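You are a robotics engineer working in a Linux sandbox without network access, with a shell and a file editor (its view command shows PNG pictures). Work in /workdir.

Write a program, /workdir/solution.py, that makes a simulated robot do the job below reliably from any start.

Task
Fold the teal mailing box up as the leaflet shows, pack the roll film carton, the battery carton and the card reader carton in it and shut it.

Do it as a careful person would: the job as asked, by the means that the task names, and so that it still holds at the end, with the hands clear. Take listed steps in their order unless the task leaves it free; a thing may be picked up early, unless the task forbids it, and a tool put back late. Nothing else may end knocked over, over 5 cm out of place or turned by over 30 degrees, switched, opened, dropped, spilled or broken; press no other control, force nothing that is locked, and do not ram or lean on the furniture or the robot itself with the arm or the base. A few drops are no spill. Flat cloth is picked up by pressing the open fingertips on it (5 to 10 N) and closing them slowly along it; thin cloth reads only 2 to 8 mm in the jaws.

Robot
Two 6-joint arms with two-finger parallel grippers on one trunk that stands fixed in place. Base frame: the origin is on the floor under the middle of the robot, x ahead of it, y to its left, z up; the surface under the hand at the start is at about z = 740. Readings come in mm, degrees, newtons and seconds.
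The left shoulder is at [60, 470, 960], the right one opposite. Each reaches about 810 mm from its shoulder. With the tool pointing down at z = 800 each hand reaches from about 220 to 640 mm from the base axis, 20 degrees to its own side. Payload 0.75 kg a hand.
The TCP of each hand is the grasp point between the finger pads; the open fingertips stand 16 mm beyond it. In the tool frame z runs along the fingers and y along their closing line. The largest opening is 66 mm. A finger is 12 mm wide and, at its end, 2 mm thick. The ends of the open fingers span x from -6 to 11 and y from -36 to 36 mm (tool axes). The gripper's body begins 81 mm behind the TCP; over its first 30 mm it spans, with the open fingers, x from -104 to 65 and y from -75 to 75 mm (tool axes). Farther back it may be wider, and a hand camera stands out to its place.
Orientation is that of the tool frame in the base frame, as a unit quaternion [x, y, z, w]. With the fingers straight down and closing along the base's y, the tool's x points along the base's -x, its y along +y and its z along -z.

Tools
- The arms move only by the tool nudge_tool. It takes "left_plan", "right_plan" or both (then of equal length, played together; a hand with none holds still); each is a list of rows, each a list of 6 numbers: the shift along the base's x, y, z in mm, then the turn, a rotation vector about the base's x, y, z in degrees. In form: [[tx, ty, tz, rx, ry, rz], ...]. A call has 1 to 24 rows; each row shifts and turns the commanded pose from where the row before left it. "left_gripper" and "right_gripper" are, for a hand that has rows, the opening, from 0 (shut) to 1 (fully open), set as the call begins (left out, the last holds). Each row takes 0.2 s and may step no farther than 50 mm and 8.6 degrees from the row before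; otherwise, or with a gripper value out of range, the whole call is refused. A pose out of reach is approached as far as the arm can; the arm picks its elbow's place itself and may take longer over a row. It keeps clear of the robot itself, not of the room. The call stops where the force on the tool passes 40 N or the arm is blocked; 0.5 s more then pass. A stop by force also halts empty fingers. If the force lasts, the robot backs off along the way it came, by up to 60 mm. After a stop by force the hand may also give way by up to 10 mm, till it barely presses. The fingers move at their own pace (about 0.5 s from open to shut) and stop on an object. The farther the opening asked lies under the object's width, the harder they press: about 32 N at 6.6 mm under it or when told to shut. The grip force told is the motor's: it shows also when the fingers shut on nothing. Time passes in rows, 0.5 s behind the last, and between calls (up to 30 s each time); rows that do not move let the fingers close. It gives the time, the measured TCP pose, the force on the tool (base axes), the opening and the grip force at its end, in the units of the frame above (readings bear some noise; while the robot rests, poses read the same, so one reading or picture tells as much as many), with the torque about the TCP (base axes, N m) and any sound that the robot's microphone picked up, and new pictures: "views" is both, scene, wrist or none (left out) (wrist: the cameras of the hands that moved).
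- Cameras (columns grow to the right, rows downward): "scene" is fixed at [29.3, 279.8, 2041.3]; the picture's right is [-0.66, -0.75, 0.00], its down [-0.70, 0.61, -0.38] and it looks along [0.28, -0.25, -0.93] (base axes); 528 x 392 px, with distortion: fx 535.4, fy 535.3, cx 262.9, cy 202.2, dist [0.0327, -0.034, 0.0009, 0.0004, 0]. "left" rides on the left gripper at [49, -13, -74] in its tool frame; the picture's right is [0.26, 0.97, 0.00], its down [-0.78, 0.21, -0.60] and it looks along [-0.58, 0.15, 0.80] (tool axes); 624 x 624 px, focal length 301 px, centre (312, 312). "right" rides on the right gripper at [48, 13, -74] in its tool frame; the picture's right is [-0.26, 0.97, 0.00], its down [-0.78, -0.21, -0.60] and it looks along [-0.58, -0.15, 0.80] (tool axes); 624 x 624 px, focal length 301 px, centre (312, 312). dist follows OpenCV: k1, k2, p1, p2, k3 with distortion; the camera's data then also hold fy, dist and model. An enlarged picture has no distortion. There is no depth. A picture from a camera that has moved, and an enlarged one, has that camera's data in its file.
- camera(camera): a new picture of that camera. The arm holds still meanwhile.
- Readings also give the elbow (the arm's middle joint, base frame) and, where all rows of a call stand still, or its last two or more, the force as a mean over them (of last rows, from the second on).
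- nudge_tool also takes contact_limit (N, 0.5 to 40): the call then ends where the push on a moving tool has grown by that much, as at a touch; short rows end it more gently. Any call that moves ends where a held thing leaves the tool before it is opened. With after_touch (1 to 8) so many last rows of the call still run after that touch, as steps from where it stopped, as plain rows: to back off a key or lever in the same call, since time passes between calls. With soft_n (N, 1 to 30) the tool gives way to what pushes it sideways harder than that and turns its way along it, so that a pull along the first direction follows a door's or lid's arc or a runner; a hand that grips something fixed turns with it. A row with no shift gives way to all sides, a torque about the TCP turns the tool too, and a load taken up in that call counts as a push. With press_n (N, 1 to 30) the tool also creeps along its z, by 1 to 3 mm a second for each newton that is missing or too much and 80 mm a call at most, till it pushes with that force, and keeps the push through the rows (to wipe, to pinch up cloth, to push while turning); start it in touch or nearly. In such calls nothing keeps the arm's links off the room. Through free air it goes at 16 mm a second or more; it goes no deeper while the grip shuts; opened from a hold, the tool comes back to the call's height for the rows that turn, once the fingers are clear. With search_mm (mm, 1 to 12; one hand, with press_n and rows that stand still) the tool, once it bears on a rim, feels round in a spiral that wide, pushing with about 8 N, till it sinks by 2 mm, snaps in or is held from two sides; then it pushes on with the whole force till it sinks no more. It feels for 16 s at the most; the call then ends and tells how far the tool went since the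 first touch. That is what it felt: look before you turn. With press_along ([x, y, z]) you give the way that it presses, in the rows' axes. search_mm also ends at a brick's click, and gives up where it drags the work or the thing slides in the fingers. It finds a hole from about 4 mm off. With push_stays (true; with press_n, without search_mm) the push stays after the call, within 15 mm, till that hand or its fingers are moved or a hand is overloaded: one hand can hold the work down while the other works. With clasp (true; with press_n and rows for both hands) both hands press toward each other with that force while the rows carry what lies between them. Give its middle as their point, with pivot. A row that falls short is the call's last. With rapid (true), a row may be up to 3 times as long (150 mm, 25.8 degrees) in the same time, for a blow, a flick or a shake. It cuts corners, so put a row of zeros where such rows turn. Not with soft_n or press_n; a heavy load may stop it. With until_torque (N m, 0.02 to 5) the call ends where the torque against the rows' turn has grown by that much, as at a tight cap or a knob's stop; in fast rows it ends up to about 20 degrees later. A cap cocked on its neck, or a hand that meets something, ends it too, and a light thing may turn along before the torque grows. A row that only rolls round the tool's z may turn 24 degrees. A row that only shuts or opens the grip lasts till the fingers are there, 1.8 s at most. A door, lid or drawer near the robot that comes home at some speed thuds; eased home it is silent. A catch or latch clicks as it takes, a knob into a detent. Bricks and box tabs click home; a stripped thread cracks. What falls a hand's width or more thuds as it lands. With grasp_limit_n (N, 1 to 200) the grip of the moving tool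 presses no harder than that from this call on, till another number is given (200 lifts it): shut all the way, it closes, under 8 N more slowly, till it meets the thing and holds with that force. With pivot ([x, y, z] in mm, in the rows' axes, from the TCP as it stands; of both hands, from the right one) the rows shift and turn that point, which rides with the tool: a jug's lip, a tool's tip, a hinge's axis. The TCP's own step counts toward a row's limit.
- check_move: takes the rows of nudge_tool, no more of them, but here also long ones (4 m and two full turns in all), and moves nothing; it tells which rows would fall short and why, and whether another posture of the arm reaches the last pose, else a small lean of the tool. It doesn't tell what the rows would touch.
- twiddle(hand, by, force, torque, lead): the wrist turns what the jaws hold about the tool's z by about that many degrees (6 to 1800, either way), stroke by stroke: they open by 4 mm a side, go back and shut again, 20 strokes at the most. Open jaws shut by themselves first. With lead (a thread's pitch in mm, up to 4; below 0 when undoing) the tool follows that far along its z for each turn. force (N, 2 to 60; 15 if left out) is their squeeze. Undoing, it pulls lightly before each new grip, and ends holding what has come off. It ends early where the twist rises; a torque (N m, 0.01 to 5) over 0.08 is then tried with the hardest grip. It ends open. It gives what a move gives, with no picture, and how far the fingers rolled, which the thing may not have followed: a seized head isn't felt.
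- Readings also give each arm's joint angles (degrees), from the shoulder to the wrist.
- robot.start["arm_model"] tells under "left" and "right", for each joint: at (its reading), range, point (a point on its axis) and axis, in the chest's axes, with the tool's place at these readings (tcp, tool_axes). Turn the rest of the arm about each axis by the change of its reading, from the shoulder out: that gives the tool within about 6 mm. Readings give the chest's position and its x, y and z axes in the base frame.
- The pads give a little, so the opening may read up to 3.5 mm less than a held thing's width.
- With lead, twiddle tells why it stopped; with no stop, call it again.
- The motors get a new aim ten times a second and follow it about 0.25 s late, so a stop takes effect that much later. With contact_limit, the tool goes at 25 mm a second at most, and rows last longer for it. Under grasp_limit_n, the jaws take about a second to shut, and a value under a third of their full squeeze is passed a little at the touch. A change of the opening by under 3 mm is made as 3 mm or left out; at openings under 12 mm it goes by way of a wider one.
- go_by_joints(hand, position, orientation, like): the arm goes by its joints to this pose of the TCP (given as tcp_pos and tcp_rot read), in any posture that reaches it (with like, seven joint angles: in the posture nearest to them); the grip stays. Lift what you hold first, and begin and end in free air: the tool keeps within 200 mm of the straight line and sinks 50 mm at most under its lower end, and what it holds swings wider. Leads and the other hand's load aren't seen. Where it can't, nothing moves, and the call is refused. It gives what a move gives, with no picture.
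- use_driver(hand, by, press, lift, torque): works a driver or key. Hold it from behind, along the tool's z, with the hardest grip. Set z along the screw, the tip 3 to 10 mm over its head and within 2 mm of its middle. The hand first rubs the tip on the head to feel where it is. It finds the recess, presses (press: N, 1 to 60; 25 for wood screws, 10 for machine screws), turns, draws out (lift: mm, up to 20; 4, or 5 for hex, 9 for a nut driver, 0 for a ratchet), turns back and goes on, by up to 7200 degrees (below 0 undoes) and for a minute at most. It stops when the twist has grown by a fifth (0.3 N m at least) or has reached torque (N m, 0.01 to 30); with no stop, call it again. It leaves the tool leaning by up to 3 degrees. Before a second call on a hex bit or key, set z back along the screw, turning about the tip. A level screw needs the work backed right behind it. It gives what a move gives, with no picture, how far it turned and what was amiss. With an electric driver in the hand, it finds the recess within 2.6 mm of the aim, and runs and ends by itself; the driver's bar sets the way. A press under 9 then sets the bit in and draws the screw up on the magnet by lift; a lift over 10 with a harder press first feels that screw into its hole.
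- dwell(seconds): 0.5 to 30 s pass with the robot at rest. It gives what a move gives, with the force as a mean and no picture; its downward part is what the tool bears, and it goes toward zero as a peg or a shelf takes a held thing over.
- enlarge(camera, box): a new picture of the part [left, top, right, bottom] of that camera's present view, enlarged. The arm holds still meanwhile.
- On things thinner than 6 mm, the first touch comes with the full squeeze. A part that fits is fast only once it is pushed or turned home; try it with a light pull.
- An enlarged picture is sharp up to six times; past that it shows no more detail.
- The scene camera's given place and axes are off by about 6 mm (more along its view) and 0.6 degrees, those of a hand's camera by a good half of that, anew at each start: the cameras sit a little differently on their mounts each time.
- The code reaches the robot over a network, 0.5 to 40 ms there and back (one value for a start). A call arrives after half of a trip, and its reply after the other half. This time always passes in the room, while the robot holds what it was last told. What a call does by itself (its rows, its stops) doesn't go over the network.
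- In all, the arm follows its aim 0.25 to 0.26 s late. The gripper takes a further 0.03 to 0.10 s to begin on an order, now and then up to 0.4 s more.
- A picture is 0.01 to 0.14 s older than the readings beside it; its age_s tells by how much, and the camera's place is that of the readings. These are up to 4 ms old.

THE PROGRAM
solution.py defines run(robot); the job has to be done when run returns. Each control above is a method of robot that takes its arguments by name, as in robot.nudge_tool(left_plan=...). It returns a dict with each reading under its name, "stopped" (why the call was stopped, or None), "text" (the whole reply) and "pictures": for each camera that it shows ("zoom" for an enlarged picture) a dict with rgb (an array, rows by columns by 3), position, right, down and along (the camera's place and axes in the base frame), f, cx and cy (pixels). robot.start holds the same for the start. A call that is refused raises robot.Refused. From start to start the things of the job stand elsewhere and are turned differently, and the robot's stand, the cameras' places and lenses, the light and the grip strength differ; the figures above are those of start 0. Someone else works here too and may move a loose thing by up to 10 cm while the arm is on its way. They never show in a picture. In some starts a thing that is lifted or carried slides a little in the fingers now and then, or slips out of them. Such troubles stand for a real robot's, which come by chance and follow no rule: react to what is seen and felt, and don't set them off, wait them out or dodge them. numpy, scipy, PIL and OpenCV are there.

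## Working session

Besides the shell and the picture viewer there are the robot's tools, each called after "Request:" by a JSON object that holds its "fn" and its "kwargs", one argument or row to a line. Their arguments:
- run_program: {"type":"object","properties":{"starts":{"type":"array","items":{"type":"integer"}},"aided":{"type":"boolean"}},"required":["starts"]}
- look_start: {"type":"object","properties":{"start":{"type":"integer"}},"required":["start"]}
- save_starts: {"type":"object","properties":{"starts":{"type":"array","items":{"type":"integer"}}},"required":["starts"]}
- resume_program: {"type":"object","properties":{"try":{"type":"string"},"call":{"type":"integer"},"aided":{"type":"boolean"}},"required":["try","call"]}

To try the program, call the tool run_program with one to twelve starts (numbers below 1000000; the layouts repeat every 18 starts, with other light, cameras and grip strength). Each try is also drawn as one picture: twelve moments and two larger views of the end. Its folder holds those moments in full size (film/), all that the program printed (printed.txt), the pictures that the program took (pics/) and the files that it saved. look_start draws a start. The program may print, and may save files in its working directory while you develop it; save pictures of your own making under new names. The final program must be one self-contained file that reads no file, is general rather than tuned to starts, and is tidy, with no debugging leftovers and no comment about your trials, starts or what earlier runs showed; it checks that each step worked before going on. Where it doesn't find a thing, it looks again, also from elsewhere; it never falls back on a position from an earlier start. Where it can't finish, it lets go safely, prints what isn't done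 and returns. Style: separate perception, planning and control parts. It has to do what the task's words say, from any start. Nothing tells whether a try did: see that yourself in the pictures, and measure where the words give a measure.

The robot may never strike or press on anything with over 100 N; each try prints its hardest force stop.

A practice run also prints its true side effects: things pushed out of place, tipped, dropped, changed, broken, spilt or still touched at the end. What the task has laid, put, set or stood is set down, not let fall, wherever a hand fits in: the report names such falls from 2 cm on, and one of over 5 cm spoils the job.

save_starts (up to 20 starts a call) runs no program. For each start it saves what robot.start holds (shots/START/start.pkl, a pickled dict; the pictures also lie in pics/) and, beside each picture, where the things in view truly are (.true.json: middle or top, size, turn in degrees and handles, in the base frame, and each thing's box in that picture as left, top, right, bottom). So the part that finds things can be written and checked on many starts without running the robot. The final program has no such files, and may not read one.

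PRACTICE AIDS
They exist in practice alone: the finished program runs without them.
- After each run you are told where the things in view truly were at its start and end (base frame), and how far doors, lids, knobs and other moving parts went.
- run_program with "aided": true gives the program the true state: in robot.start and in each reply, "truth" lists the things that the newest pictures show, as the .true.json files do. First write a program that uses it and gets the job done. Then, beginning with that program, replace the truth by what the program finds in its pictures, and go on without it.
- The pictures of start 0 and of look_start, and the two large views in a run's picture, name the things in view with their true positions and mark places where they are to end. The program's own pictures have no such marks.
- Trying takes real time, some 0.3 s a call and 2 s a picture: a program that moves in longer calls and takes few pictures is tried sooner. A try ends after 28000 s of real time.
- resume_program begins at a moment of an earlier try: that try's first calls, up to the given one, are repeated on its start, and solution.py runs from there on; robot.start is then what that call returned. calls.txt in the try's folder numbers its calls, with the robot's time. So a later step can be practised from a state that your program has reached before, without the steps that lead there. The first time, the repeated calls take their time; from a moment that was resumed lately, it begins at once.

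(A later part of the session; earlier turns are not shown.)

View /workdir/runs/095_start94/film.png

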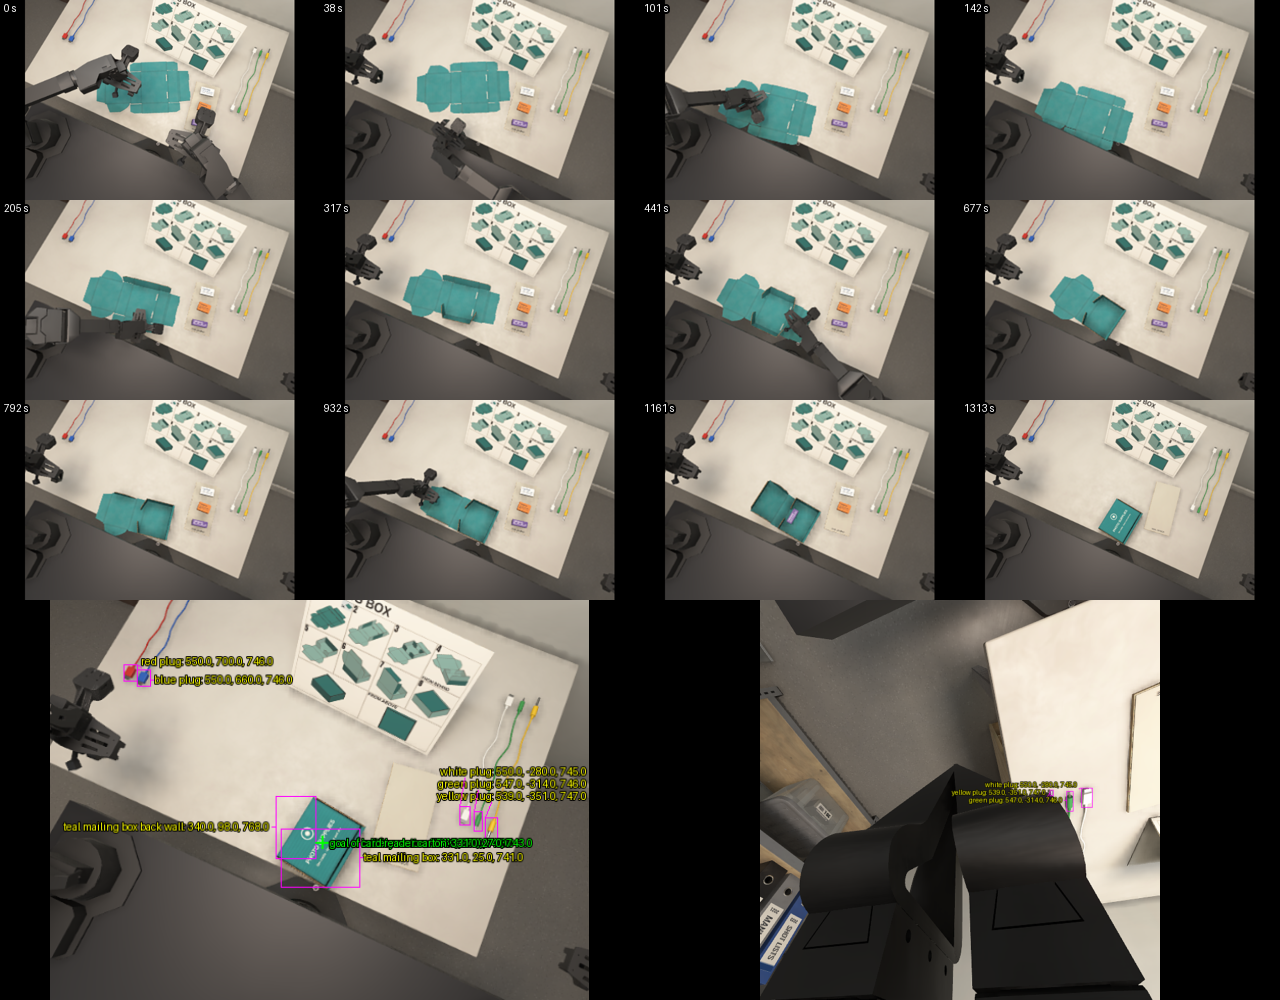

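```bash
cd /workdir && for d in runs/095_start*; do echo "$d: $(grep -c 'edge has slipped' $d/printed.txt) edge, $(grep -c 'cut short' $d/printed.txt) stops, other: $(grep -v -E 'edge has slipped|cut short|folded, packed' $d/printed.txt | tr '\n' '|')"; done
```

```text
runs/095_start84: 3 edge, 1 stops, other: 
runs/095_start85: 4 edge, 2 stops, other: 
runs/095_start86: 0 edge, 1 stops, other: 
runs/095_start87: 0 edge, 1 stops, other: While sliding the box: a pose was out of the right hand's reach|
runs/095_start88: 1 edge, 1 stops, other: While pressing the lid: the box has been moved|
runs/095_start89: 2 edge, 1 stops, other: 
runs/095_start90: 1 edge, 0 stops, other: 
runs/095_start91: 1 edge, 0 stops, other: 
runs/095_start92: 2 edge, 0 stops, other: 
runs/095_start93: 1 edge, 0 stops, other: 
runs/095_start94: 2 edge, 0 stops, other: 
runs/095_start95: 1 edge, 0 stops, other: 
```

Request:
{"fn": "run_program", "kwargs": {
  "starts": [96,97,98,99,100,101,102,103,104,105,106,107]
}}

```text
start 96: the program ran to its end; ended at 1504 s after 728 calls; force stops 0; side effects: none; picture: runs/096_start96/film.png
truly, at the start (base frame, mm): teal mailing box middle [329.0, 103.0, 741.0], turned -32.0 degrees; roll film carton middle [537.0, -225.0, 762.0], turned 85.0 degrees; teal mailing box inside top [330.0, 105.0, 743.0], turned -32.0 degrees; battery carton middle [453.0, -209.0, 759.0], turned 76.0 degrees; card reader carton middle [368.0, -201.0, 758.0], turned 84.0 degrees; teal mailing box front wall middle [277.0, 20.0, 741.0], turned to -0.0 degrees (shut 90.0, open 0.0); teal mailing box right side middle [425.0, 43.0, 741.0], turned to -0.0 degrees (shut 90.0, open 0.0); teal mailing box back wall middle [382.0, 187.0, 741.0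], turned to -0.0 degrees (shut 90.0, open 0.0); teal mailing box wall top middle [261.0, -5.0, 741.0], turned to -0.0 degrees (shut 90.0, open 0.0); teal mailing box left side middle [234.0, 164.0, 741.0], turned to -0.0 degrees (shut 90.0, open 0.0); teal mailing box right front ear middle [373.0, -39.0, 741.0], turned to -0.0 degrees (shut 90.0, open 0.0); teal mailing box right back ear middle [477.0, 126.0, 741.0], turned to 0.0 degrees (shut 90.0, open 0.0); teal mailing box inner wall middle [246.0, -30.0, 741.0], turned to 0.0 degrees (shut 90.0, open 0.0); teal mailing box left front ear middle [182.0, 81.0, 741.0], turned to -0.0 degrees (shut 90.0, open 0.0); mail order work board middle [453.0, -212.0, 744.0], turned 81.0 degrees; teal mailing box left back ear middle [286.0, 246.0, 741.0], turned to 0.0 degrees (shut 90.0, open 0.0)
truly, at the end (base frame, mm): teal mailing box middle [341.0, 34.0, 741.0], turned -6.0 degrees; teal mailing box inside top [341.0, 36.0, 743.0], turned -6.0 degrees; yellow plug middle [439.0, -401.0, 747.0], turned -90.0 degrees; green plug middle [447.0, -364.0, 746.0], turned -90.0 degrees; blue plug middle [449.0, 610.0, 746.0], turned -90.0 degrees; white plug middle [450.0, -330.0, 745.0], turned -90.0 degrees; mail order work board middle [453.0, -212.0, 744.0], turned 81.0 degrees; yellow lead middle [620.0, -400.0, 743.0]; green lead middle [620.0, -365.0, 743.0]; blue lead middle [620.0, 610.0, 743.0]; white lead middle [620.0, -330.0, 743.0]; red lead middle [620.0, 650.0, 743.0]; teal mailing box left back ear middle [290.0, 108.0, 768.0], turned to 89.9 degrees (shut 90.0, open 0.0); teal mailing box back wall middle [348.0, 106.0, 768.0], turned to 89.0 degrees (shut 90.0, open 0.0)
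truly, parts that move: teal mailing box front wall turns from 90 (shut) to 0 (open) degrees: -0 at the start, -0.3 to 90.9 on the way, 89.5 at the end; teal mailing box right side turns from 90 (shut) to 0 (open) degrees: -0 at the start, -0 to 140.9 on the way, 89.4 at the end; teal mailing box back wall turns from 90 (shut) to 0 (open) degrees: -0 at the start, -1.6 to 90.5 on the way, 89 at the end; teal mailing box wall top turns from 90 (shut) to 0 (open) degrees: -0 at the start, -1.8 to 89.7 on the way, 88.6 at the end; teal mailing box left side turns from 90 (shut) to 0 (open) degrees: -0 at the start, -0 to 142.2 on the way, 89.4 at the end; teal mailing box right front ear turns from 90 (shut) to 0 (open) degrees: -0 at the start, -11.4 to 143.5 on the way, 89.6 at the end; teal mailing box right back ear turns from 90 (shut) to 0 (open) degrees: 0 at the start, -11.3 to 172 on the way, 89.6 at the end; teal mailing box inner wall turns from 90 (shut) to 0 (open) degrees: 0 at the start, -0.1 to 121.9 on the way, 91.4 at the end
While lifting the right side wall: the edge has slipped out of the fingers
While lifting the left side wall: the edge has slipped out of the fingers
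While lifting the inner wall: the edge has slipped out of the fingers
While lifting the right wing: the edge has slipped out of the fingers
The box is folded, packed and shut.

start 97: the program ran to its end; ended at 1331 s after 673 calls; force stops 1, the hardest at 40 N; side effects: none; picture: runs/096_start97/film.png
truly, at the start (base frame, mm): teal mailing box middle [304.0, 108.0, 741.0], turned -18.0 degrees; roll film carton middle [335.0, -228.0, 762.0], turned -100.0 degrees; teal mailing box inside top [304.0, 110.0, 743.0], turned -18.0 degrees; battery carton middle [417.0, -251.0, 759.0], turned -109.0 degrees; card reader carton middle [500.0, -267.0, 758.0], turned -101.0 degrees; teal mailing box right side middle [411.0, 74.0, 741.0], turned to -0.0 degrees (shut 90.0, open 0.0); teal mailing box front wall middle [274.0, 15.0, 741.0], turned to -0.0 degrees (shut 90.0, open 0.0); teal mailing box back wall middle [334.0, 202.0, 741.0], turned to -0.0 degrees (shut 90.0, open 0.0); teal mailing box right front ear middle [381.0, -19.0, 741.0], turned to -0.0 degrees (shut 90.0, open 0.0); teal mailing box wall top middle [264.0, -14.0, 741.0], turned to -0.0 degrees (shut 90.0, open 0.0); teal mailing box right back ear middle [441.0, 166.0, 741.0], turned to 0.0 degrees (shut 90.0, open 0.0); teal mailing box left side middle [196.0, 143.0, 741.0], turned to -0.0 degrees (shut 90.0, open 0.0); teal mailing box inner wall middle [255.0, -42.0, 741.0], turned to -0.0 degrees (shut 90.0, open 0.0); teal mailing box left front ear middle [166.0, 50.0, 741.0], turned to -0.0 degrees (shut 90.0, open 0.0); mail order leaflet middle [603.0, 151.0, 873.0], turned -86.0 degrees; teal mailing box left back ear middle [226.0, 236.0, 741.0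], turned to 0.0 degrees (shut 90.0, open 0.0)
truly, at the end (base frame, mm): teal mailing box middle [340.0, 32.0, 741.0], turned -5.0 degrees; teal mailing box inside top [340.0, 34.0, 743.0], turned -5.0 degrees; yellow plug middle [439.0, -451.0, 747.0], turned -90.0 degrees; green plug middle [447.0, -414.0, 746.0], turned -90.0 degrees; blue plug middle [450.0, 560.0, 746.0], turned -90.0 degrees; white plug middle [450.0, -380.0, 745.0], turned -90.0 degrees; red plug middle [450.0, 600.0, 746.0], turned -90.0 degrees; mail order work board middle [418.0, -248.0, 744.0], turned -104.0 degrees; yellow lead middle [620.0, -450.0, 743.0]; green lead middle [620.0, -415.0, 743.0]; white lead middle [620.0, -380.0, 743.0]; blue lead middle [620.0, 560.0, 743.0]; red lead middle [620.0, 600.0, 743.0]; teal mailing box left back ear middle [288.0, 105.0, 768.0], turned to 89.5 degrees (shut 90.0, open 0.0); teal mailing box back wall middle [345.0, 104.0, 768.0], turned to 88.6 degrees (shut 90.0, open 0.0)
truly, parts that move: teal mailing box right side turns from 90 (shut) to 0 (open) degrees: -0 at the start, -0 to 139.9 on the way, 89.5 at the end; teal mailing box front wall turns from 90 (shut) to 0 (open) degrees: -0 at the start, -0.2 to 90.8 on the way, 89.5 at the end; teal mailing box back wall turns from 90 (shut) to 0 (open) degrees: -0 at the start, -1.4 to 90.5 on the way, 88.6 at the end; teal mailing box right front ear turns from 90 (shut) to 0 (open) degrees: -0 at the start, -9.1 to 148.1 on the way, 89.6 at the end; teal mailing box wall top turns from 90 (shut) to 0 (open) degrees: -0 at the start, -0 to 89.6 on the way, 87.4 at the end; teal mailing box right back ear turns from 90 (shut) to 0 (open) degrees: 0 at the start, -9.1 to 172 on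 the way, 91.7 at the end; teal mailing box left side turns from 90 (shut) to 0 (open) degrees: -0 at the start, -0 to 142.6 on the way, 89.5 at the end; teal mailing box inner wall turns from 90 (shut) to 0 (open) degrees: -0 at the start, -0.1 to 121.5 on the way, 91.8 at the end
While lifting the left side wall: the edge has slipped out of the fingers
While lifting the right wing: a move was cut short: stopped in row 15 (left hand): the force on the tool passed its limit at 40 N (the readings are from after the stop); the commanded pose is now the measured one
While lifting the lid flap: the edge has slipped out of the fingers
The box is folded, packed and shut.

start 98: the program ran to its end; ended at 1234 s after 612 calls; force stops 1, the hardest at 40 N; side effects: none; picture: runs/096_start98/film.png
truly, at the start (base frame, mm): teal mailing box middle [382.0, 172.0, 741.0], turned -18.0 degrees; roll film carton middle [508.0, -153.0, 762.0], turned 81.0 degrees; teal mailing box inside top [383.0, 173.0, 743.0], turned -18.0 degrees; battery carton middle [425.0, -132.0, 759.0], turned 72.0 degrees; card reader carton middle [341.0, -118.0, 758.0], turned 80.0 degrees; teal mailing box front wall middle [352.0, 78.0, 741.0], turned to -0.0 degrees (shut 90.0, open 0.0); teal mailing box left side middle [275.0, 207.0, 741.0], turned to -0.0 degrees (shut 90.0, open 0.0); teal mailing box left front ear middle [245.0, 114.0, 741.0], turned to -0.0 degrees (shut 90.0, open 0.0); teal mailing box wall top middle [342.0, 50.0, 741.0], turned to -0.0 degrees (shut 90.0, open 0.0); mail order work board middle [425.0, -135.0, 744.0], turned 77.0 degrees; teal mailing box inner wall middle [333.0, 22.0, 741.0], turned to -0.0 degrees (shut 90.0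, open 0.0); teal mailing box back wall middle [413.0, 265.0, 741.0], turned to -0.0 degrees (shut 90.0, open 0.0); teal mailing box left back ear middle [306.0, 300.0, 741.0], turned to 0.0 degrees (shut 90.0, open 0.0); teal mailing box right side middle [490.0, 136.0, 741.0], turned to -0.0 degrees (shut 90.0, open 0.0); teal mailing box right front ear middle [459.0, 44.0, 741.0], turned to -0.0 degrees (shut 90.0, open 0.0); teal mailing box right back ear middle [520.0, 229.0, 741.0], turned to 0.0 degrees (shut 90.0, open 0.0)
truly, at the end (base frame, mm): teal mailing box middle [335.0, 32.0, 741.0], turned -1.0 degrees; yellow plug middle [489.0, -351.0, 747.0], turned -90.0 degrees; green plug middle [497.0, -314.0, 746.0], turned -90.0 degrees; blue plug middle [500.0, 660.0, 746.0], turned -90.0 degrees; white plug middle [500.0, -280.0, 745.0], turned -90.0 degrees; red plug middle [500.0, 700.0, 746.0], turned -90.0 degrees; teal mailing box back wall middle [336.0, 104.0, 768.0], turned to 87.7 degrees (shut 90.0, open 0.0); teal mailing box left back ear middle [279.0, 101.0, 768.0], turned to 89.6 degrees (shut 90.0, open 0.0); mail order work board middle [425.0, -135.0, 744.0], turned 78.0 degrees
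truly, parts that move: teal mailing box front wall turns from 90 (shut) to 0 (open) degrees: -0 at the start, -0.2 to 90.8 on the way, 89.5 at the end; teal mailing box left side turns from 90 (shut) to 0 (open) degrees: -0 at the start, -0 to 142.9 on the way, 89.5 at the end; teal mailing box left front ear turns from 90 (shut) to 0 (open) degrees: -0 at the start, -15.6 to 141.9 on the way, 89.6 at the end; teal mailing box wall top turns from 90 (shut) to 0 (open) degrees: -0 at the start, -0 to 88.7 on the way, 87.3 at the end; teal mailing box inner wall turns from 90 (shut) to 0 (open) degrees: -0 at the start, -0 to 121.8 on the way, 91.9 at the end; teal mailing box back wall turns from 90 (shut) to 0 (open) degrees: -0 at the start, -1.3 to 90.5 on the way, 87.7 at the end; teal mailing box left back ear turns from 90 (shut) to 0 (open) degrees: 0 at the start, -15.5 to 172 on the way, 89.6 at the end; teal mailing box right side turns from 90 (shut) to 0 (open) degrees: -0 at the start, -0 to 140.4 on the way, 89.5 at the end
While lifting the right side wall: the edge has slipped out of the fingers
While lifting the left wing: a move was cut short: stopped in row 5 (left hand): the force on the tool passed its limit at 40 N (the readings are from after the stop); the commanded pose is now the measured one
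The box is folded, packed and shut.

start 99: the program ran to its end; ended at 1300 s after 635 calls; force stops 1, the hardest at 40 N; side effects: none; picture: runs/096_start99/film.png
truly, at the start (base frame, mm): teal mailing box middle [394.0, 89.0, 741.0], turned -24.0 degrees; roll film carton middle [463.0, -272.0, 762.0], turned 89.0 degrees; teal mailing box inside top [394.0, 90.0, 743.0], turned -24.0 degrees; battery carton middle [379.0, -262.0, 759.0], turned 80.0 degrees; card reader carton middle [293.0, -259.0, 758.0], turned 88.0 degrees; teal mailing box front wall middle [354.0, -1.0, 741.0], turned to -0.0 degrees (shut 90.0, open 0.0); teal mailing box left side middle [290.0, 135.0, 741.0], turned to -0.0 degrees (shut 90.0, open 0.0); teal mailing box left front ear middle [251.0, 46.0, 741.0], turned to -0.0 degrees (shut 90.0, open 0.0); teal mailing box wall top middle [342.0, -28.0, 741.0], turned to -0.0 degrees (shut 90.0, open 0.0); teal mailing box inner wall middle [330.0, -55.0, 741.0], turned to -0.0 degrees (shut 90.0, open 0.0); mail order work board middle [378.0, -265.0, 744.0], turned 85.0 degrees; teal mailing box back wall middle [434.0, 178.0, 741.0], turned to -0.0 degrees (shut 90.0, open 0.0); teal mailing box left back ear middle [330.0, 224.0, 741.0], turned to 0.0 degrees (shut 90.0, open 0.0); teal mailing box right side middle [497.0, 43.0, 741.0], turned to -0.0 degrees (shut 90.0, open 0.0); teal mailing box right front ear middle [457.0, -46.0, 741.0], turned to -0.0 degrees (shut 90.0, open 0.0); teal mailing box right back ear middle [537.0, 132.0, 741.0], turned to 0.0 degrees (shut 90.0, open 0.0)
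truly, at the end (base frame, mm): teal mailing box middle [331.0, 30.0, 741.0], turned -5.0 degrees; teal mailing box inside top [331.0, 32.0, 743.0], turned -5.0 degrees; blue plug middle [499.0, 560.0, 746.0], turned -90.0 degrees; red plug middle [499.0, 600.0, 746.0], turned -90.0 degrees; yellow plug middle [489.0, -451.0, 747.0], turned -90.0 degrees; green plug middle [497.0, -414.0, 746.0], turned -90.0 degrees; white plug middle [500.0, -380.0, 745.0], turned -90.0 degrees; mail order work board middle [379.0, -265.0, 744.0], turned 85.0 degrees; yellow lead middle [670.0, -450.0, 743.0]; green lead middle [670.0, -415.0, 743.0]
truly, parts that move: teal mailing box front wall turns from 90 (shut) to 0 (open) degrees: -0 at the start, -0.2 to 91.2 on the way, 89.5 at the end; teal mailing box left side turns from 90 (shut) to 0 (open) degrees: -0 at the start, -0 to 141.2 on the way, 89.5 at the end; teal mailing box left front ear turns from 90 (shut) to 0 (open) degrees: -0 at the start, -12 to 141.1 on the way, 89.6 at the end; teal mailing box wall top turns from 90 (shut) to 0 (open) degrees: -0 at the start, -0 to 89.1 on the way, 87.9 at the end; teal mailing box inner wall turns from 90 (shut) to 0 (open) degrees: -0 at the start, -0 to 120.7 on the way, 91.4 at the end; teal mailing box back wall turns from 90 (shut) to 0 (open) degrees: -0 at the start, -1.6 to 90.5 on the way, 89.2 at the end; teal mailing box left back ear turns from 90 (shut) to 0 (open) degrees: 0 at the start, -12 to 172 on the way, 91.2 at the end; teal mailing box right side turns from 90 (shut) to 0 (open) degrees: -0 at the start, -0 to 139.8 on the way, 89.5 at the end
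While lifting the left side wall: the edge has slipped out of the fingers
While raising the front wall: a move was cut short: stopped in row 1 (left hand): the force on the tool passed its limit at 40 N (the readings are from after the stop); the commanded pose is now the measured one
The box is folded, packed and shut.

start 100: the program ran to its end; ended at 1232 s after 605 calls; force stops 1, the hardest at 40 N; side effects: none; picture: runs/096_start100/film.png
truly, at the start (base frame, mm): teal mailing box middle [398.0, 139.0, 741.0], turned 28.0 degrees; roll film carton middle [391.0, -219.0, 762.0], turned -65.0 degrees; teal mailing box inside top [397.0, 140.0, 743.0], turned 28.0 degrees; battery carton middle [471.0, -191.0, 759.0], turned -74.0 degrees; card reader carton middle [549.0, -156.0, 758.0], turned -66.0 degrees; mail order work board middle [470.0, -188.0, 744.0], turned -69.0 degrees; white plug middle [550.0, -330.0, 745.0], turned -90.0 degrees; green plug middle [547.0, -364.0, 746.0], turned -90.0 degrees; teal mailing box left side middle [298.0, 85.0, 741.0], turned to -0.0 degrees (shut 90.0, open 0.0); yellow plug middle [539.0, -401.0, 747.0], turned -90.0 degrees; teal mailing box left front ear middle [344.0, -1.0, 741.0], turned to -0.0 degrees (shut 90.0, open 0.0); teal mailing box left back ear middle [252.0, 171.0, 741.0], turned to 0.0 degrees (shut 90.0, open 0.0); teal mailing box front wall middle [444.0, 52.0, 741.0], turned to -0.0 degrees (shut 90.0, open 0.0); teal mailing box inner wall middle [472.0, 0.0, 741.0], turned to -0.0 degrees (shut 90.0, open 0.0); teal mailing box back wall middle [351.0, 225.0, 741.0], turned to -0.0 degrees (shut 90.0, open 0.0); teal mailing box wall top middle [458.0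, 26.0, 741.0], turned to -0.0 degrees (shut 90.0, open 0.0)
truly, at the end (base frame, mm): teal mailing box middle [334.0, 35.0, 741.0], turned -6.0 degrees; teal mailing box inside top [334.0, 36.0, 743.0], turned -6.0 degrees; yellow plug middle [539.0, -401.0, 747.0], turned -90.0 degrees; green plug middle [547.0, -364.0, 746.0], turned -90.0 degrees; blue plug middle [550.0, 610.0, 746.0], turned -90.0 degrees; white plug middle [550.0, -330.0, 745.0], turned -90.0 degrees; red plug middle [550.0, 650.0, 746.0], turned -90.0 degrees; mail order work board middle [470.0, -188.0, 744.0], turned -69.0 degrees; teal mailing box left back ear middle [284.0, 109.0, 768.0], turned to 89.6 degrees (shut 90.0, open 0.0); teal mailing box back wall middle [342.0, 107.0, 768.0], turned to 87.7 degrees (shut 90.0, open 0.0)
truly, parts that move: teal mailing box left side turns from 90 (shut) to 0 (open) degrees: -0 at the start, -0 to 141.9 on the way, 89.5 at the end; teal mailing box left front ear turns from 90 (shut) to 0 (open) degrees: -0 at the start, -13.3 to 143.5 on the way, 89.6 at the end; teal mailing box left back ear turns from 90 (shut) to 0 (open) degrees: 0 at the start, -13.3 to 172 on the way, 89.6 at the end; teal mailing box front wall turns from 90 (shut) to 0 (open) degrees: -0 at the start, -0.2 to 90.9 on the way, 89.5 at the end; teal mailing box inner wall turns from 90 (shut) to 0 (open) degrees: -0 at the start, -0.1 to 121.2 on the way, 91.6 at the end; teal mailing box back wall turns from 90 (shut) to 0 (open) degrees: -0 at the start, -1.5 to 90.6 on the way, 87.7 at the end; teal mailing box wall top turns from 90 (shut) to 0 (open) degrees: -0 at the start, -0 to 89.9 on the way, 88.4 at the end; teal mailing box lid flap turns from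 90 (shut) to 0 (open) degrees: 0 at the start, 0 to 110.8 on the way, 85.1 at the end
While lifting the right side wall: a move was cut short: stopped in row 17 (left hand): the force on the tool passed its limit at 40 N (the readings are from after the stop); the commanded pose is now the measured one
The box is folded, packed and shut.

start 101: the program ran to its end; ended at 1380 s after 686 calls; force stops 0; side effects: none; picture: runs/096_start101/film.png
truly, at the start (base frame, mm): teal mailing box middle [389.0, 128.0, 741.0], turned 2.0 degrees; roll film carton middle [577.0, -126.0, 762.0], turned 112.0 degrees; teal mailing box inside top [389.0, 130.0, 743.0], turned 2.0 degrees; battery carton middle [495.0, -150.0, 759.0], turned 103.0 degrees; card reader carton middle [416.0, -181.0, 758.0], turned 111.0 degrees; teal mailing box inner wall middle [394.0, -30.0, 741.0], turned to -0.0 degrees (shut 90.0, open 0.0); teal mailing box left side middle [276.0, 125.0, 741.0], turned to -0.0 degrees (shut 90.0, open 0.0); teal mailing box wall top middle [393.0, 0.0, 741.0], turned to -0.0 degrees (shut 90.0, open 0.0); teal mailing box left back ear middle [273.0, 222.0, 741.0], turned to 0.0 degrees (shut 90.0, open 0.0); mail order work board middle [496.0, -153.0, 744.0], turned 108.0 degrees; teal mailing box back wall middle [386.0, 226.0, 741.0], turned to -0.0 degrees (shut 90.0, open 0.0); teal mailing box left front ear middle [279.0, 27.0, 741.0], turned to -0.0 degrees (shut 90.0, open 0.0); teal mailing box front wall middle [392.0, 30.0, 741.0], turned to -0.0 degrees (shut 90.0, open 0.0); teal mailing box left lid wing middle [281.0, 319.0, 741.0], turned to 0.0 degrees (shut 90.0, open 0.0); teal mailing box lid middle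 [383.0, 319.0, 741.0], turned to 0.0 degrees (shut 90.0, open 0.0); teal mailing box right side middle [502.0, 131.0, 741.0], turned to -0.0 degrees (shut 90.0, open 0.0)
truly, at the end (base frame, mm): teal mailing box middle [333.0, 38.0, 741.0], turned 0.0 degrees; teal mailing box inside top [333.0, 40.0, 743.0], turned 0.0 degrees; yellow plug middle [539.0, -351.0, 747.0], turned -90.0 degrees; green plug middle [547.0, -314.0, 746.0], turned -90.0 degrees; blue plug middle [550.0, 660.0, 746.0], turned -90.0 degrees; white plug middle [550.0, -280.0, 745.0], turned -90.0 degrees; red plug middle [550.0, 700.0, 746.0], turned -90.0 degrees; teal mailing box back wall middle [334.0, 111.0, 768.0], turned to 87.7 degrees (shut 90.0, open 0.0); teal mailing box left back ear middle [276.0, 107.0, 768.0], turned to 89.5 degrees (shut 90.0, open 0.0); teal mailing box right back ear middle [391.0, 106.0, 768.0], turned to 89.5 degrees (shut 90.0, open 0.0)
truly, parts that move: teal mailing box inner wall turns from 90 (shut) to 0 (open) degrees: -0 at the start, -0 to 123.7 on the way, 91.5 at the end; teal mailing box left side turns from 90 (shut) to 0 (open) degrees: -0 at the start, -0 to 141.6 on the way, 89.4 at the end; teal mailing box wall top turns from 90 (shut) to 0 (open) degrees: -0 at the start, -0.4 to 88.9 on the way, 88.4 at the end; teal mailing box left back ear turns from 90 (shut) to 0 (open) degrees: 0 at the start, -12.8 to 172 on the way, 89.5 at the end; teal mailing box back wall turns from 90 (shut) to 0 (open) degrees: -0 at the start, -1.8 to 90.5 on the way, 87.7 at the end; teal mailing box left front ear turns from 90 (shut) to 0 (open) degrees: -0 at the start, -12.8 to 143.8 on the way, 89.6 at the end; teal mailing box front wall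 turns from 90 (shut) to 0 (open) degrees: -0 at the start, -0.2 to 92.2 on the way, 89.5 at the end; teal mailing box left lid wing turns from 90 (shut) to 0 (open) degrees: 0 at the start, 0 to 172 on the way, 90.7 at the end
While lifting the right side wall: the edge has slipped out of the fingers
While lifting the left side wall: the edge has slipped out of the fingers
The box is folded, packed and shut.

start 102: the program ran to its end; ended at 1303 s after 634 calls; force stops 0; side effects: none; picture: runs/096_start102/film.png
truly, at the start (base frame, mm): teal mailing box middle [436.0, 150.0, 741.0], turned -8.0 degrees; roll film carton middle [417.0, -311.0, 762.0], turned 4.0 degrees; teal mailing box inside top [437.0, 151.0, 743.0], turned -8.0 degrees; battery carton middle [420.0, -226.0, 759.0], turned -5.0 degrees; card reader carton middle [415.0, -141.0, 758.0], turned 3.0 degrees; mail order work board middle [417.0, -226.0, 744.0], turned 0.0 degrees; teal mailing box left front ear middle [311.0, 68.0, 741.0], turned to -0.0 degrees (shut 90.0, open 0.0); teal mailing box left side middle [324.0, 165.0, 741.0], turned to -0.0 degrees (shut 90.0, open 0.0); teal mailing box front wall middle [423.0, 52.0, 741.0], turned to -0.0 degrees (shut 90.0, open 0.0); teal mailing box wall top middle [419.0, 23.0, 741.0], turned to -0.0 degrees (shut 90.0, open 0.0); teal mailing box inner wall middle [415.0, -7.0, 741.0], turned to -0.0 degrees (shut 90.0, open 0.0); teal mailing box left back ear middle [338.0, 262.0, 741.0], turned to 0.0 degrees (shut 90.0, open 0.0); teal mailing box back wall middle [450.0, 247.0, 741.0], turned to -0.0 degrees (shut 90.0, open 0.0); white plug middle [550.0, -280.0, 745.0], turned -90.0 degrees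; teal mailing box right front ear middle [535.0, 37.0, 741.0], turned to -0.0 degrees (shut 90.0, open 0.0); green plug middle [547.0, -314.0, 746.0], turned -90.0 degrees
truly, at the end (base frame, mm): teal mailing box middle [340.0, 28.0, 741.0], turned -5.0 degrees; blue plug middle [549.0, 660.0, 746.0], turned -90.0 degrees; red plug middle [549.0, 700.0, 746.0], turned -90.0 degrees; yellow plug middle [539.0, -351.0, 747.0], turned -90.0 degrees; mail order work board middle [417.0, -226.0, 744.0], turned 0.0 degrees; green plug middle [547.0, -314.0, 746.0], turned -90.0 degrees; white plug middle [550.0, -280.0, 745.0], turned -90.0 degrees
truly, parts that move: teal mailing box left front ear turns from 90 (shut) to 0 (open) degrees: -0 at the start, -13.6 to 141.6 on the way, 89.6 at the end; teal mailing box left side turns from 90 (shut) to 0 (open) degrees: -0 at the start, -0 to 142.1 on the way, 89.5 at the end; teal mailing box front wall turns from 90 (shut) to 0 (open) degrees: -0 at the start, -0.2 to 91 on the way, 89.5 at the end; teal mailing box wall top turns from 90 (shut) to 0 (open) degrees: -0 at the start, -0 to 89.5 on the way, 88.5 at the end; teal mailing box inner wall turns from 90 (shut) to 0 (open) degrees: -0 at the start, -0.1 to 121.9 on the way, 91.6 at the end; teal mailing box left back ear turns from 90 (shut) to 0 (open) degrees: 0 at the start, -13.5 to 172 on the way, 89.5 at the end; teal mailing box back wall turns from 90 (shut) to 0 (open) degrees: -0 at the start, -1.6 to 90.5 on the way, 88.4 at the end; teal mailing box right front ear turns from 90 (shut) to 0 (open) degrees: -0 at the start, -10.7 to 143.4 on the way, 89.6 at the end
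While lifting the right side wall: the edge has slipped out of the fingers
The box is folded, packed and shut.

start 103: the program ran to its end; ended at 1244 s after 606 calls; force stops 0; side effects: none; picture: runs/096_start103/film.png
truly, at the start (base frame, mm): teal mailing box middle [341.0, 126.0, 741.0], turned -11.0 degrees; roll film carton middle [502.0, -159.0, 762.0], turned 93.0 degrees; teal mailing box inside top [341.0, 128.0, 743.0], turned -11.0 degrees; battery carton middle [417.0, -155.0, 759.0], turned 84.0 degrees; card reader carton middle [332.0, -159.0, 758.0], turned 92.0 degrees; mail order work board middle [417.0, -158.0, 744.0], turned 89.0 degrees; teal mailing box inner wall middle [312.0, -29.0, 741.0], turned to -0.0 degrees (shut 90.0, open 0.0); teal mailing box left side middle [230.0, 147.0, 741.0], turned to -0.0 degrees (shut 90.0, open 0.0); teal mailing box left front ear middle [212.0, 51.0, 741.0], turned to -0.0 degrees (shut 90.0, open 0.0); teal mailing box front wall middle [323.0, 29.0, 741.0], turned to -0.0 degrees (shut 90.0, open 0.0); teal mailing box wall top middle [317.0, 0.0, 741.0], turned to -0.0 degrees (shut 90.0, open 0.0); teal mailing box left back ear middle [248.0, 243.0, 741.0], turned to 0.0 degrees (shut 90.0, open 0.0); white plug middle [450.0, -280.0, 745.0], turned -90.0 degrees; teal mailing box back wall middle [359.0, 223.0, 741.0], turned to -0.0 degrees (shut 90.0, open 0.0); teal mailing box right front ear middle [434.0, 10.0, 741.0], turned to -0.0 degrees (shut 90.0, open 0.0); teal mailing box right side middle [452.0, 105.0, 741.0], turned to -0.0 degrees (shut 90.0, open 0.0)
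truly, at the end (base frame, mm): teal mailing box middle [335.0, 25.0, 741.0], turned -6.0 degrees; teal mailing box inside top [336.0, 26.0, 743.0], turned -6.0 degrees; yellow plug middle [439.0, -351.0, 747.0], turned -90.0 degrees; green plug middle [447.0, -314.0, 746.0], turned -90.0 degrees; white plug middle [450.0, -280.0, 745.0], turned -90.0 degrees; mail order work board middle [418.0, -158.0, 744.0], turned 89.0 degrees; yellow lead middle [620.0, -350.0, 743.0]; teal mailing box left back ear middle [286.0, 99.0, 768.0], turned to 89.8 degrees (shut 90.0, open 0.0); blue lead middle [620.0, 660.0, 743.0]; green lead middle [620.0, -315.0, 743.0]; teal mailing box back wall middle [343.0, 97.0, 768.0], turned to 87.9 degrees (shut 90.0, open 0.0)
truly, parts that move: teal mailing box inner wall turns from 90 (shut) to 0 (open) degrees: -0 at the start, -0 to 119.8 on the way, 91.5 at the end; teal mailing box left side turns from 90 (shut) to 0 (open) degrees: -0 at the start, -0 to 142.8 on the way, 89.6 at the end; teal mailing box left front ear turns from 90 (shut) to 0 (open) degrees: -0 at the start, -15.2 to 146.8 on the way, 89.6 at the end; teal mailing box front wall turns from 90 (shut) to 0 (open) degrees: -0 at the start, -0.2 to 91.5 on the way, 89.5 at the end; teal mailing box wall top turns from 90 (shut) to 0 (open) degrees: -0 at the start, -0.3 to 89.6 on the way, 87.7 at the end; teal mailing box left back ear turns from 90 (shut) to 0 (open) degrees: 0 at the start, -15.1 to 172 on the way, 89.8 at the end; teal mailing box back wall turns from 90 (shut) to 0 (open) degrees: -0 at the start, -1.6 to 90.5 on the way, 87.9 at the end; teal mailing box right front ear turns from 90 (shut) to 0 (open) degrees: -0 at the start, -7.3 to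 146.1 on the way, 89.6 at the end
While lifting the right wing: the edge has slipped out of the fingers
The box is folded, packed and shut.

start 104: the program ran to its end; ended at 1382 s after 682 calls; force stops 1, the hardest at 40 N; side effects: none; picture: runs/096_start104/film.png
truly, at the start (base frame, mm): teal mailing box middle [398.0, 127.0, 741.0], turned 25.0 degrees; roll film carton middle [542.0, -146.0, 762.0], turned 103.0 degrees; teal mailing box inside top [397.0, 129.0, 743.0], turned 25.0 degrees; battery carton middle [457.0, -157.0, 759.0], turned 94.0 degrees; card reader carton middle [374.0, -175.0, 758.0], turned 102.0 degrees; teal mailing box left side middle [295.0, 79.0, 741.0], turned to -0.0 degrees (shut 90.0, open 0.0); teal mailing box left back ear middle [254.0, 168.0, 741.0], turned to 0.0 degrees (shut 90.0, open 0.0); teal mailing box back wall middle [356.0, 216.0, 741.0], turned to -0.0 degrees (shut 90.0, open 0.0); teal mailing box left front ear middle [336.0, -9.0, 741.0], turned to -0.0 degrees (shut 90.0, open 0.0); teal mailing box front wall middle [439.0, 38.0, 741.0], turned to -0.0 degrees (shut 90.0, open 0.0); teal mailing box left lid wing middle [223.0, 260.0, 741.0], turned to 0.0 degrees (shut 90.0, open 0.0); teal mailing box lid middle [317.0, 301.0, 741.0], turned to -0.0 degrees (shut 90.0, open 0.0); teal mailing box right side middle [500.0, 175.0, 741.0], turned to -0.0 degrees (shut 90.0, open 0.0); teal mailing box wall top middle [452.0, 11.0, 741.0], turned to -0.0 degrees (shut 90.0, open 0.0); teal mailing box right back ear middle [459.0, 263.0, 741.0], turned to 0.0 degrees (shut 90.0, open 0.0); teal mailing box inner wall middle [464.0, -16.0, 741.0], turned to -0.0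 degrees (shut 90.0, open 0.0)
truly, at the end (base frame, mm): teal mailing box middle [334.0, 30.0, 741.0], turned -1.0 degrees; teal mailing box inside top [334.0, 32.0, 743.0], turned -1.0 degrees; yellow plug middle [539.0, -351.0, 747.0], turned -90.0 degrees; green plug middle [547.0, -314.0, 746.0], turned -90.0 degrees; blue plug middle [550.0, 660.0, 746.0], turned -90.0 degrees; white plug middle [550.0, -280.0, 745.0], turned -90.0 degrees; mail order work board middle [458.0, -160.0, 744.0], turned 99.0 degrees; teal mailing box back wall middle [335.0, 102.0, 768.0], turned to 87.7 degrees (shut 90.0, open 0.0); teal mailing box left back ear middle [277.0, 99.0, 768.0], turned to 89.5 degrees (shut 90.0, open 0.0)
truly, parts that move: teal mailing box left side turns from 90 (shut) to 0 (open) degrees: -0 at the start, -0 to 142.6 on the way, 89.5 at the end; teal mailing box left back ear turns from 90 (shut) to 0 (open) degrees: 0 at the start, -14.6 to 172 on the way, 89.5 at the end; teal mailing box back wall turns from 90 (shut) to 0 (open) degrees: -0 at the start, -1.3 to 90.5 on the way, 87.7 at the end; teal mailing box left front ear turns from 90 (shut) to 0 (open) degrees: -0 at the start, -14.7 to 142.8 on the way, 89.6 at the end; teal mailing box front wall turns from 90 (shut) to 0 (open) degrees: -0 at the start, -0.2 to 92.1 on the way, 89.5 at the end; teal mailing box left lid wing turns from 90 (shut) to 0 (open) degrees: 0 at the start, 0 to 172 on the way, 91 at the end; teal mailing box lid turns from 90 (shut) to 0 (open) degrees: -0 at the start, -0.2 to 93.6 on the way, 93.6 at the end; teal mailing box right side turns from 90 (shut) to 0 (open) degrees: -0 at the start, -0 to 139.2 on the way, 89.5 at the end
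While lifting the right side wall: the edge has slipped out of the fingers
While lifting the right wing: the edge has slipped out of the fingers
While squaring the right back ear: a move was cut short: stopped in row 14 (right hand): the force on the tool passed its limit at 40 N (the readings are from after the stop); the commanded pose is now the measured one
While packing the card reader carton: the carton isn't seen under the hand
The box is folded, packed and shut.

start 105: the program ran to its end; ended at 1817 s after 896 calls; force stops 0; side effects: none; picture: runs/096_start105/film.png
truly, at the start (base frame, mm): teal mailing box middle [346.0, 163.0, 741.0], turned -180.0 degrees; roll film carton middle [329.0, -221.0, 762.0], turned -79.0 degrees; teal mailing box inside top [346.0, 161.0, 743.0], turned -180.0 degrees; battery carton middle [414.0, -214.0, 759.0], turned -88.0 degrees; card reader carton middle [498.0, -199.0, 758.0], turned -80.0 degrees; mail order work board middle [413.0, -211.0, 744.0], turned -83.0 degrees; white plug middle [500.0, -330.0, 745.0], turned -90.0 degrees; green plug middle [497.0, -364.0, 746.0], turned -90.0 degrees; yellow plug middle [489.0, -401.0, 747.0], turned -90.0 degrees; teal mailing box right back ear middle [233.0, 64.0, 741.0], turned to 0.0 degrees (shut 90.0, open 0.0); teal mailing box back wall middle [346.0, 64.0, 741.0], turned to -0.0 degrees (shut 90.0, open 0.0); teal mailing box lid flap middle [348.0, -117.0, 741.0], turned to 0.0 degrees (shut 90.0, open 0.0); teal mailing box right side middle [232.0, 162.0, 741.0], turned to -0.0 degrees (shut 90.0, open 0.0); teal mailing box right lid wing middle [245.0, -33.0, 741.0], turned to 0.0 degrees (shut 90.0, open 0.0); teal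 mailing box lid middle [347.0, -29.0, 741.0], turned to 0.0 degrees (shut 90.0, open 0.0); teal mailing box left back ear middle [459.0, 66.0, 741.0], turned to 0.0 degrees (shut 90.0, open 0.0)
truly, at the end (base frame, mm): teal mailing box middle [340.0, 28.0, 741.0], turned -4.0 degrees; teal mailing box inside top [340.0, 30.0, 743.0], turned -4.0 degrees; yellow plug middle [489.0, -401.0, 747.0], turned -90.0 degrees; blue plug middle [500.0, 610.0, 746.0], turned -90.0 degrees; red plug middle [500.0, 650.0, 746.0], turned -90.0 degrees; green plug middle [497.0, -364.0, 746.0], turned -90.0 degrees; white plug middle [500.0, -330.0, 745.0], turned -90.0 degrees; mail order work board middle [414.0, -211.0, 744.0], turned -83.0 degrees; teal mailing box left back ear middle [287.0, 100.0, 768.0], turned to 89.6 degrees (shut 90.0, open 0.0); teal mailing box back wall middle [345.0, 100.0, 768.0], turned to 89.3 degrees (shut 90.0, open 0.0)
truly, parts that move: teal mailing box right back ear turns from 90 (shut) to 0 (open) degrees: 0 at the start, -8 to 172 on the way, 91.7 at the end; teal mailing box back wall turns from 90 (shut) to 0 (open) degrees: -0 at the start, -1.4 to 90.5 on the way, 89.3 at the end; teal mailing box lid flap turns from 90 (shut) to 0 (open) degrees: 0 at the start, 0 to 112.5 on the way, 87.3 at the end; teal mailing box right side turns from 90 (shut) to 0 (open) degrees: -0 at the start, -0 to 139.1 on the way, 89.4 at the end; teal mailing box right lid wing turns from 90 (shut) to 0 (open) degrees: 0 at the start, 0 to 172 on the way, 90.9 at the end; teal mailing box lid turns from 90 (shut) to 0 (open) degrees: 0 at the start, -0.3 to 92.2 on the way, 92.2 at the end; teal mailing box left back ear turns from 90 (shut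) to 0 (open) degrees: 0 at the start, -12 to 172 on the way, 89.6 at the end; teal mailing box inner wall turns from 90 (shut) to 0 (open) degrees: 0 at the start, -0.1 to 120.2 on the way, 90.6 at the end
While sliding the box: a pose was out of the right hand's reach
While lifting the right side wall: the edge has slipped out of the fingers
While lifting the left side wall: the edge has slipped out of the fingers
While packing the roll film carton: a pose was out of the right hand's reach
While packing the roll film carton: a move was cut short: stopped in row 4 (right hand): the held thing left the tool; the commanded pose is now the measured one
The box is folded, packed and shut.

start 106: the program ran to its end; ended at 1321 s after 641 calls; force stops 0; side effects: none; picture: runs/096_start106/film.png
truly, at the start (base frame, mm): teal mailing box middle [400.0, 106.0, 741.0], turned -1.0 degrees; roll film carton middle [549.0, -167.0, 762.0], turned 92.0 degrees; teal mailing box inside top [400.0, 107.0, 743.0], turned -1.0 degrees; battery carton middle [464.0, -161.0, 759.0], turned 83.0 degrees; card reader carton middle [379.0, -163.0, 758.0], turned 91.0 degrees; white plug middle [500.0, -330.0, 745.0], turned -90.0 degrees; green plug middle [497.0, -364.0, 746.0], turned -90.0 degrees; teal mailing box left side middle [287.0, 108.0, 741.0], turned to -0.0 degrees (shut 90.0, open 0.0); yellow plug middle [489.0, -401.0, 747.0], turned -90.0 degrees; teal mailing box front wall middle [398.0, 7.0, 741.0], turned to -0.0 degrees (shut 90.0, open 0.0); teal mailing box left front ear middle [285.0, 10.0, 741.0], turned to -0.0 degrees (shut 90.0, open 0.0); mail order work board middle [464.0, -164.0, 744.0], turned 88.0 degrees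; teal mailing box wall top middle [398.0, -22.0, 741.0], turned to -0.0 degrees (shut 90.0, open 0.0); teal mailing box back wall middle [402.0, 204.0, 741.0], turned to -0.0 degrees (shut 90.0, open 0.0); teal mailing box left back ear middle [289.0, 205.0, 741.0], turned to 0.0 degrees (shut 90.0, open 0.0); teal mailing box inner wall middle [397.0, -52.0, 741.0], turned to -0.0 degrees (shut 90.0, open 0.0)
truly, at the end (base frame, mm): teal mailing box middle [339.0, 33.0, 741.0], turned -5.0 degrees; teal mailing box inside top [339.0, 35.0, 743.0], turned -5.0 degrees; yellow plug middle [489.0, -401.0, 747.0], turned -90.0 degrees; blue plug middle [500.0, 610.0, 746.0], turned -90.0 degrees; green plug middle [497.0, -364.0, 746.0], turned -90.0 degrees; white plug middle [500.0, -330.0, 745.0], turned -90.0 degrees; red plug middle [500.0, 650.0, 746.0], turned -90.0 degrees; mail order work board middle [464.0, -164.0, 744.0], turned 88.0 degrees; teal mailing box left back ear middle [288.0, 107.0, 768.0], turned to 89.5 degrees (shut 90.0, open 0.0); teal mailing box back wall middle [346.0, 106.0, 768.0], turned to 87.8 degrees (shut 90.0, open 0.0)
truly, parts that move: teal mailing box left side turns from 90 (shut) to 0 (open) degrees: -0 at the start, -0 to 142.3 on the way, 89.6 at the end; teal mailing box front wall turns from 90 (shut) to 0 (open) degrees: -0 at the start, -0.2 to 90.9 on the way, 89.5 at the end; teal mailing box left front ear turns from 90 (shut) to 0 (open) degrees: -0 at the start, -14 to 142.3 on the way, 89.6 at the end; teal mailing box wall top turns from 90 (shut) to 0 (open) degrees: -0 at the start, -0 to 89.5 on the way, 88.9 at the end; teal mailing box back wall turns from 90 (shut) to 0 (open) degrees: -0 at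 the start, -1.3 to 90.6 on the way, 87.8 at the end; teal mailing box left back ear turns from 90 (shut) to 0 (open) degrees: 0 at the start, -14 to 172 on the way, 89.5 at the end; teal mailing box inner wall turns from 90 (shut) to 0 (open) degrees: -0 at the start, -0.1 to 120.7 on the way, 91.1 at the end; teal mailing box lid flap turns from 90 (shut) to 0 (open) degrees: 0 at the start, 0 to 108.7 on the way, 84.8 at the end
While lifting the left side wall: the edge has slipped out of the fingers
The box is folded, packed and shut.

start 107: the program ran to its end; ended at 1340 s after 671 calls; force stops 1, the hardest at 40 N; side effects: none; picture: runs/096_start107/film.png
truly, at the start (base frame, mm): teal mailing box middle [329.0, 125.0, 741.0], turned 13.0 degrees; roll film carton middle [312.0, -198.0, 762.0], turned -84.0 degrees; teal mailing box inside top [329.0, 127.0, 743.0], turned 13.0 degrees; battery carton middle [397.0, -199.0, 759.0], turned -93.0 degrees; card reader carton middle [482.0, -192.0, 758.0], turned -85.0 degrees; teal mailing box back wall middle [308.0, 221.0, 741.0], turned to -0.0 degrees (shut 90.0, open 0.0); teal mailing box left side middle [219.0, 100.0, 741.0], turned to -0.0 degrees (shut 90.0, open 0.0); teal mailing box front wall middle [351.0, 29.0, 741.0], turned to -0.0 degrees (shut 90.0, open 0.0); teal mailing box right side middle [440.0, 150.0, 741.0], turned to -0.0 degrees (shut 90.0, open 0.0); teal mailing box left back ear middle [198.0, 195.0, 741.0], turned to 0.0 degrees (shut 90.0, open 0.0); teal mailing box right back ear middle [418.0, 245.0, 741.0], turned to 0.0 degrees (shut 90.0, open 0.0); teal mailing box wall top middle [357.0, 0.0, 741.0], turned to -0.0 degrees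 (shut 90.0, open 0.0); mail order work board middle [397.0, -196.0, 744.0], turned -88.0 degrees; teal mailing box left front ear middle [241.0, 5.0, 741.0], turned to -0.0 degrees (shut 90.0, open 0.0); teal mailing box right front ear middle [461.0, 55.0, 741.0], turned to -0.0 degrees (shut 90.0, open 0.0); teal mailing box inner wall middle [364.0, -29.0, 741.0], turned to -0.0 degrees (shut 90.0, open 0.0)
truly, at the end (base frame, mm): teal mailing box middle [327.0, 33.0, 741.0], turned 0.0 degrees; teal mailing box inside top [327.0, 35.0, 743.0], turned 0.0 degrees; blue plug middle [500.0, 610.0, 746.0], turned -90.0 degrees; red plug middle [500.0, 650.0, 746.0], turned -90.0 degrees; yellow plug middle [489.0, -401.0, 747.0], turned -90.0 degrees; green plug middle [497.0, -364.0, 746.0], turned -90.0 degrees; white plug middle [500.0, -330.0, 745.0], turned -90.0 degrees; mail order work board middle [397.0, -196.0, 744.0], turned -88.0 degrees; blue lead middle [670.0, 610.0, 743.0]
truly, parts that move: teal mailing box back wall turns from 90 (shut) to 0 (open) degrees: -0 at the start, -1.6 to 90.5 on the way, 89 at the end; teal mailing box left side turns from 90 (shut) to 0 (open) degrees: -0 at the start, -0 to 141.7 on the way, 89.5 at the end; teal mailing box front wall turns from 90 (shut) to 0 (open) degrees: -0 at the start, -0.2 to 90.8 on the way, 89.5 at the end; teal mailing box right side turns from 90 (shut) to 0 (open) degrees: -0 at the start, -0 to 137.8 on the way, 89.5 at the end; teal mailing box left back ear turns from 90 (shut) to 0 (open) degrees: 0 at the start, -13 to 172 on the way, 89.5 at the end; teal mailing box right back ear turns from 90 (shut) to 0 (open) degrees: 0 at the start, -5.3 to 172 on the way, 91.8 at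 the end; teal mailing box wall top turns from 90 (shut) to 0 (open) degrees: -0 at the start, -0 to 90.6 on the way, 88.5 at the end; teal mailing box left front ear turns from 90 (shut) to 0 (open) degrees: -0 at the start, -13 to 139.9 on the way, 89.6 at the end
While lifting the right side wall: the edge has slipped out of the fingers
While pressing the front wall home: a move was cut short: stopped in row 1 (left hand): the force on the tool passed its limit at 40 N (the readings are from after the stop); the commanded pose is now the measured one
The box is folded, packed and shut.
```

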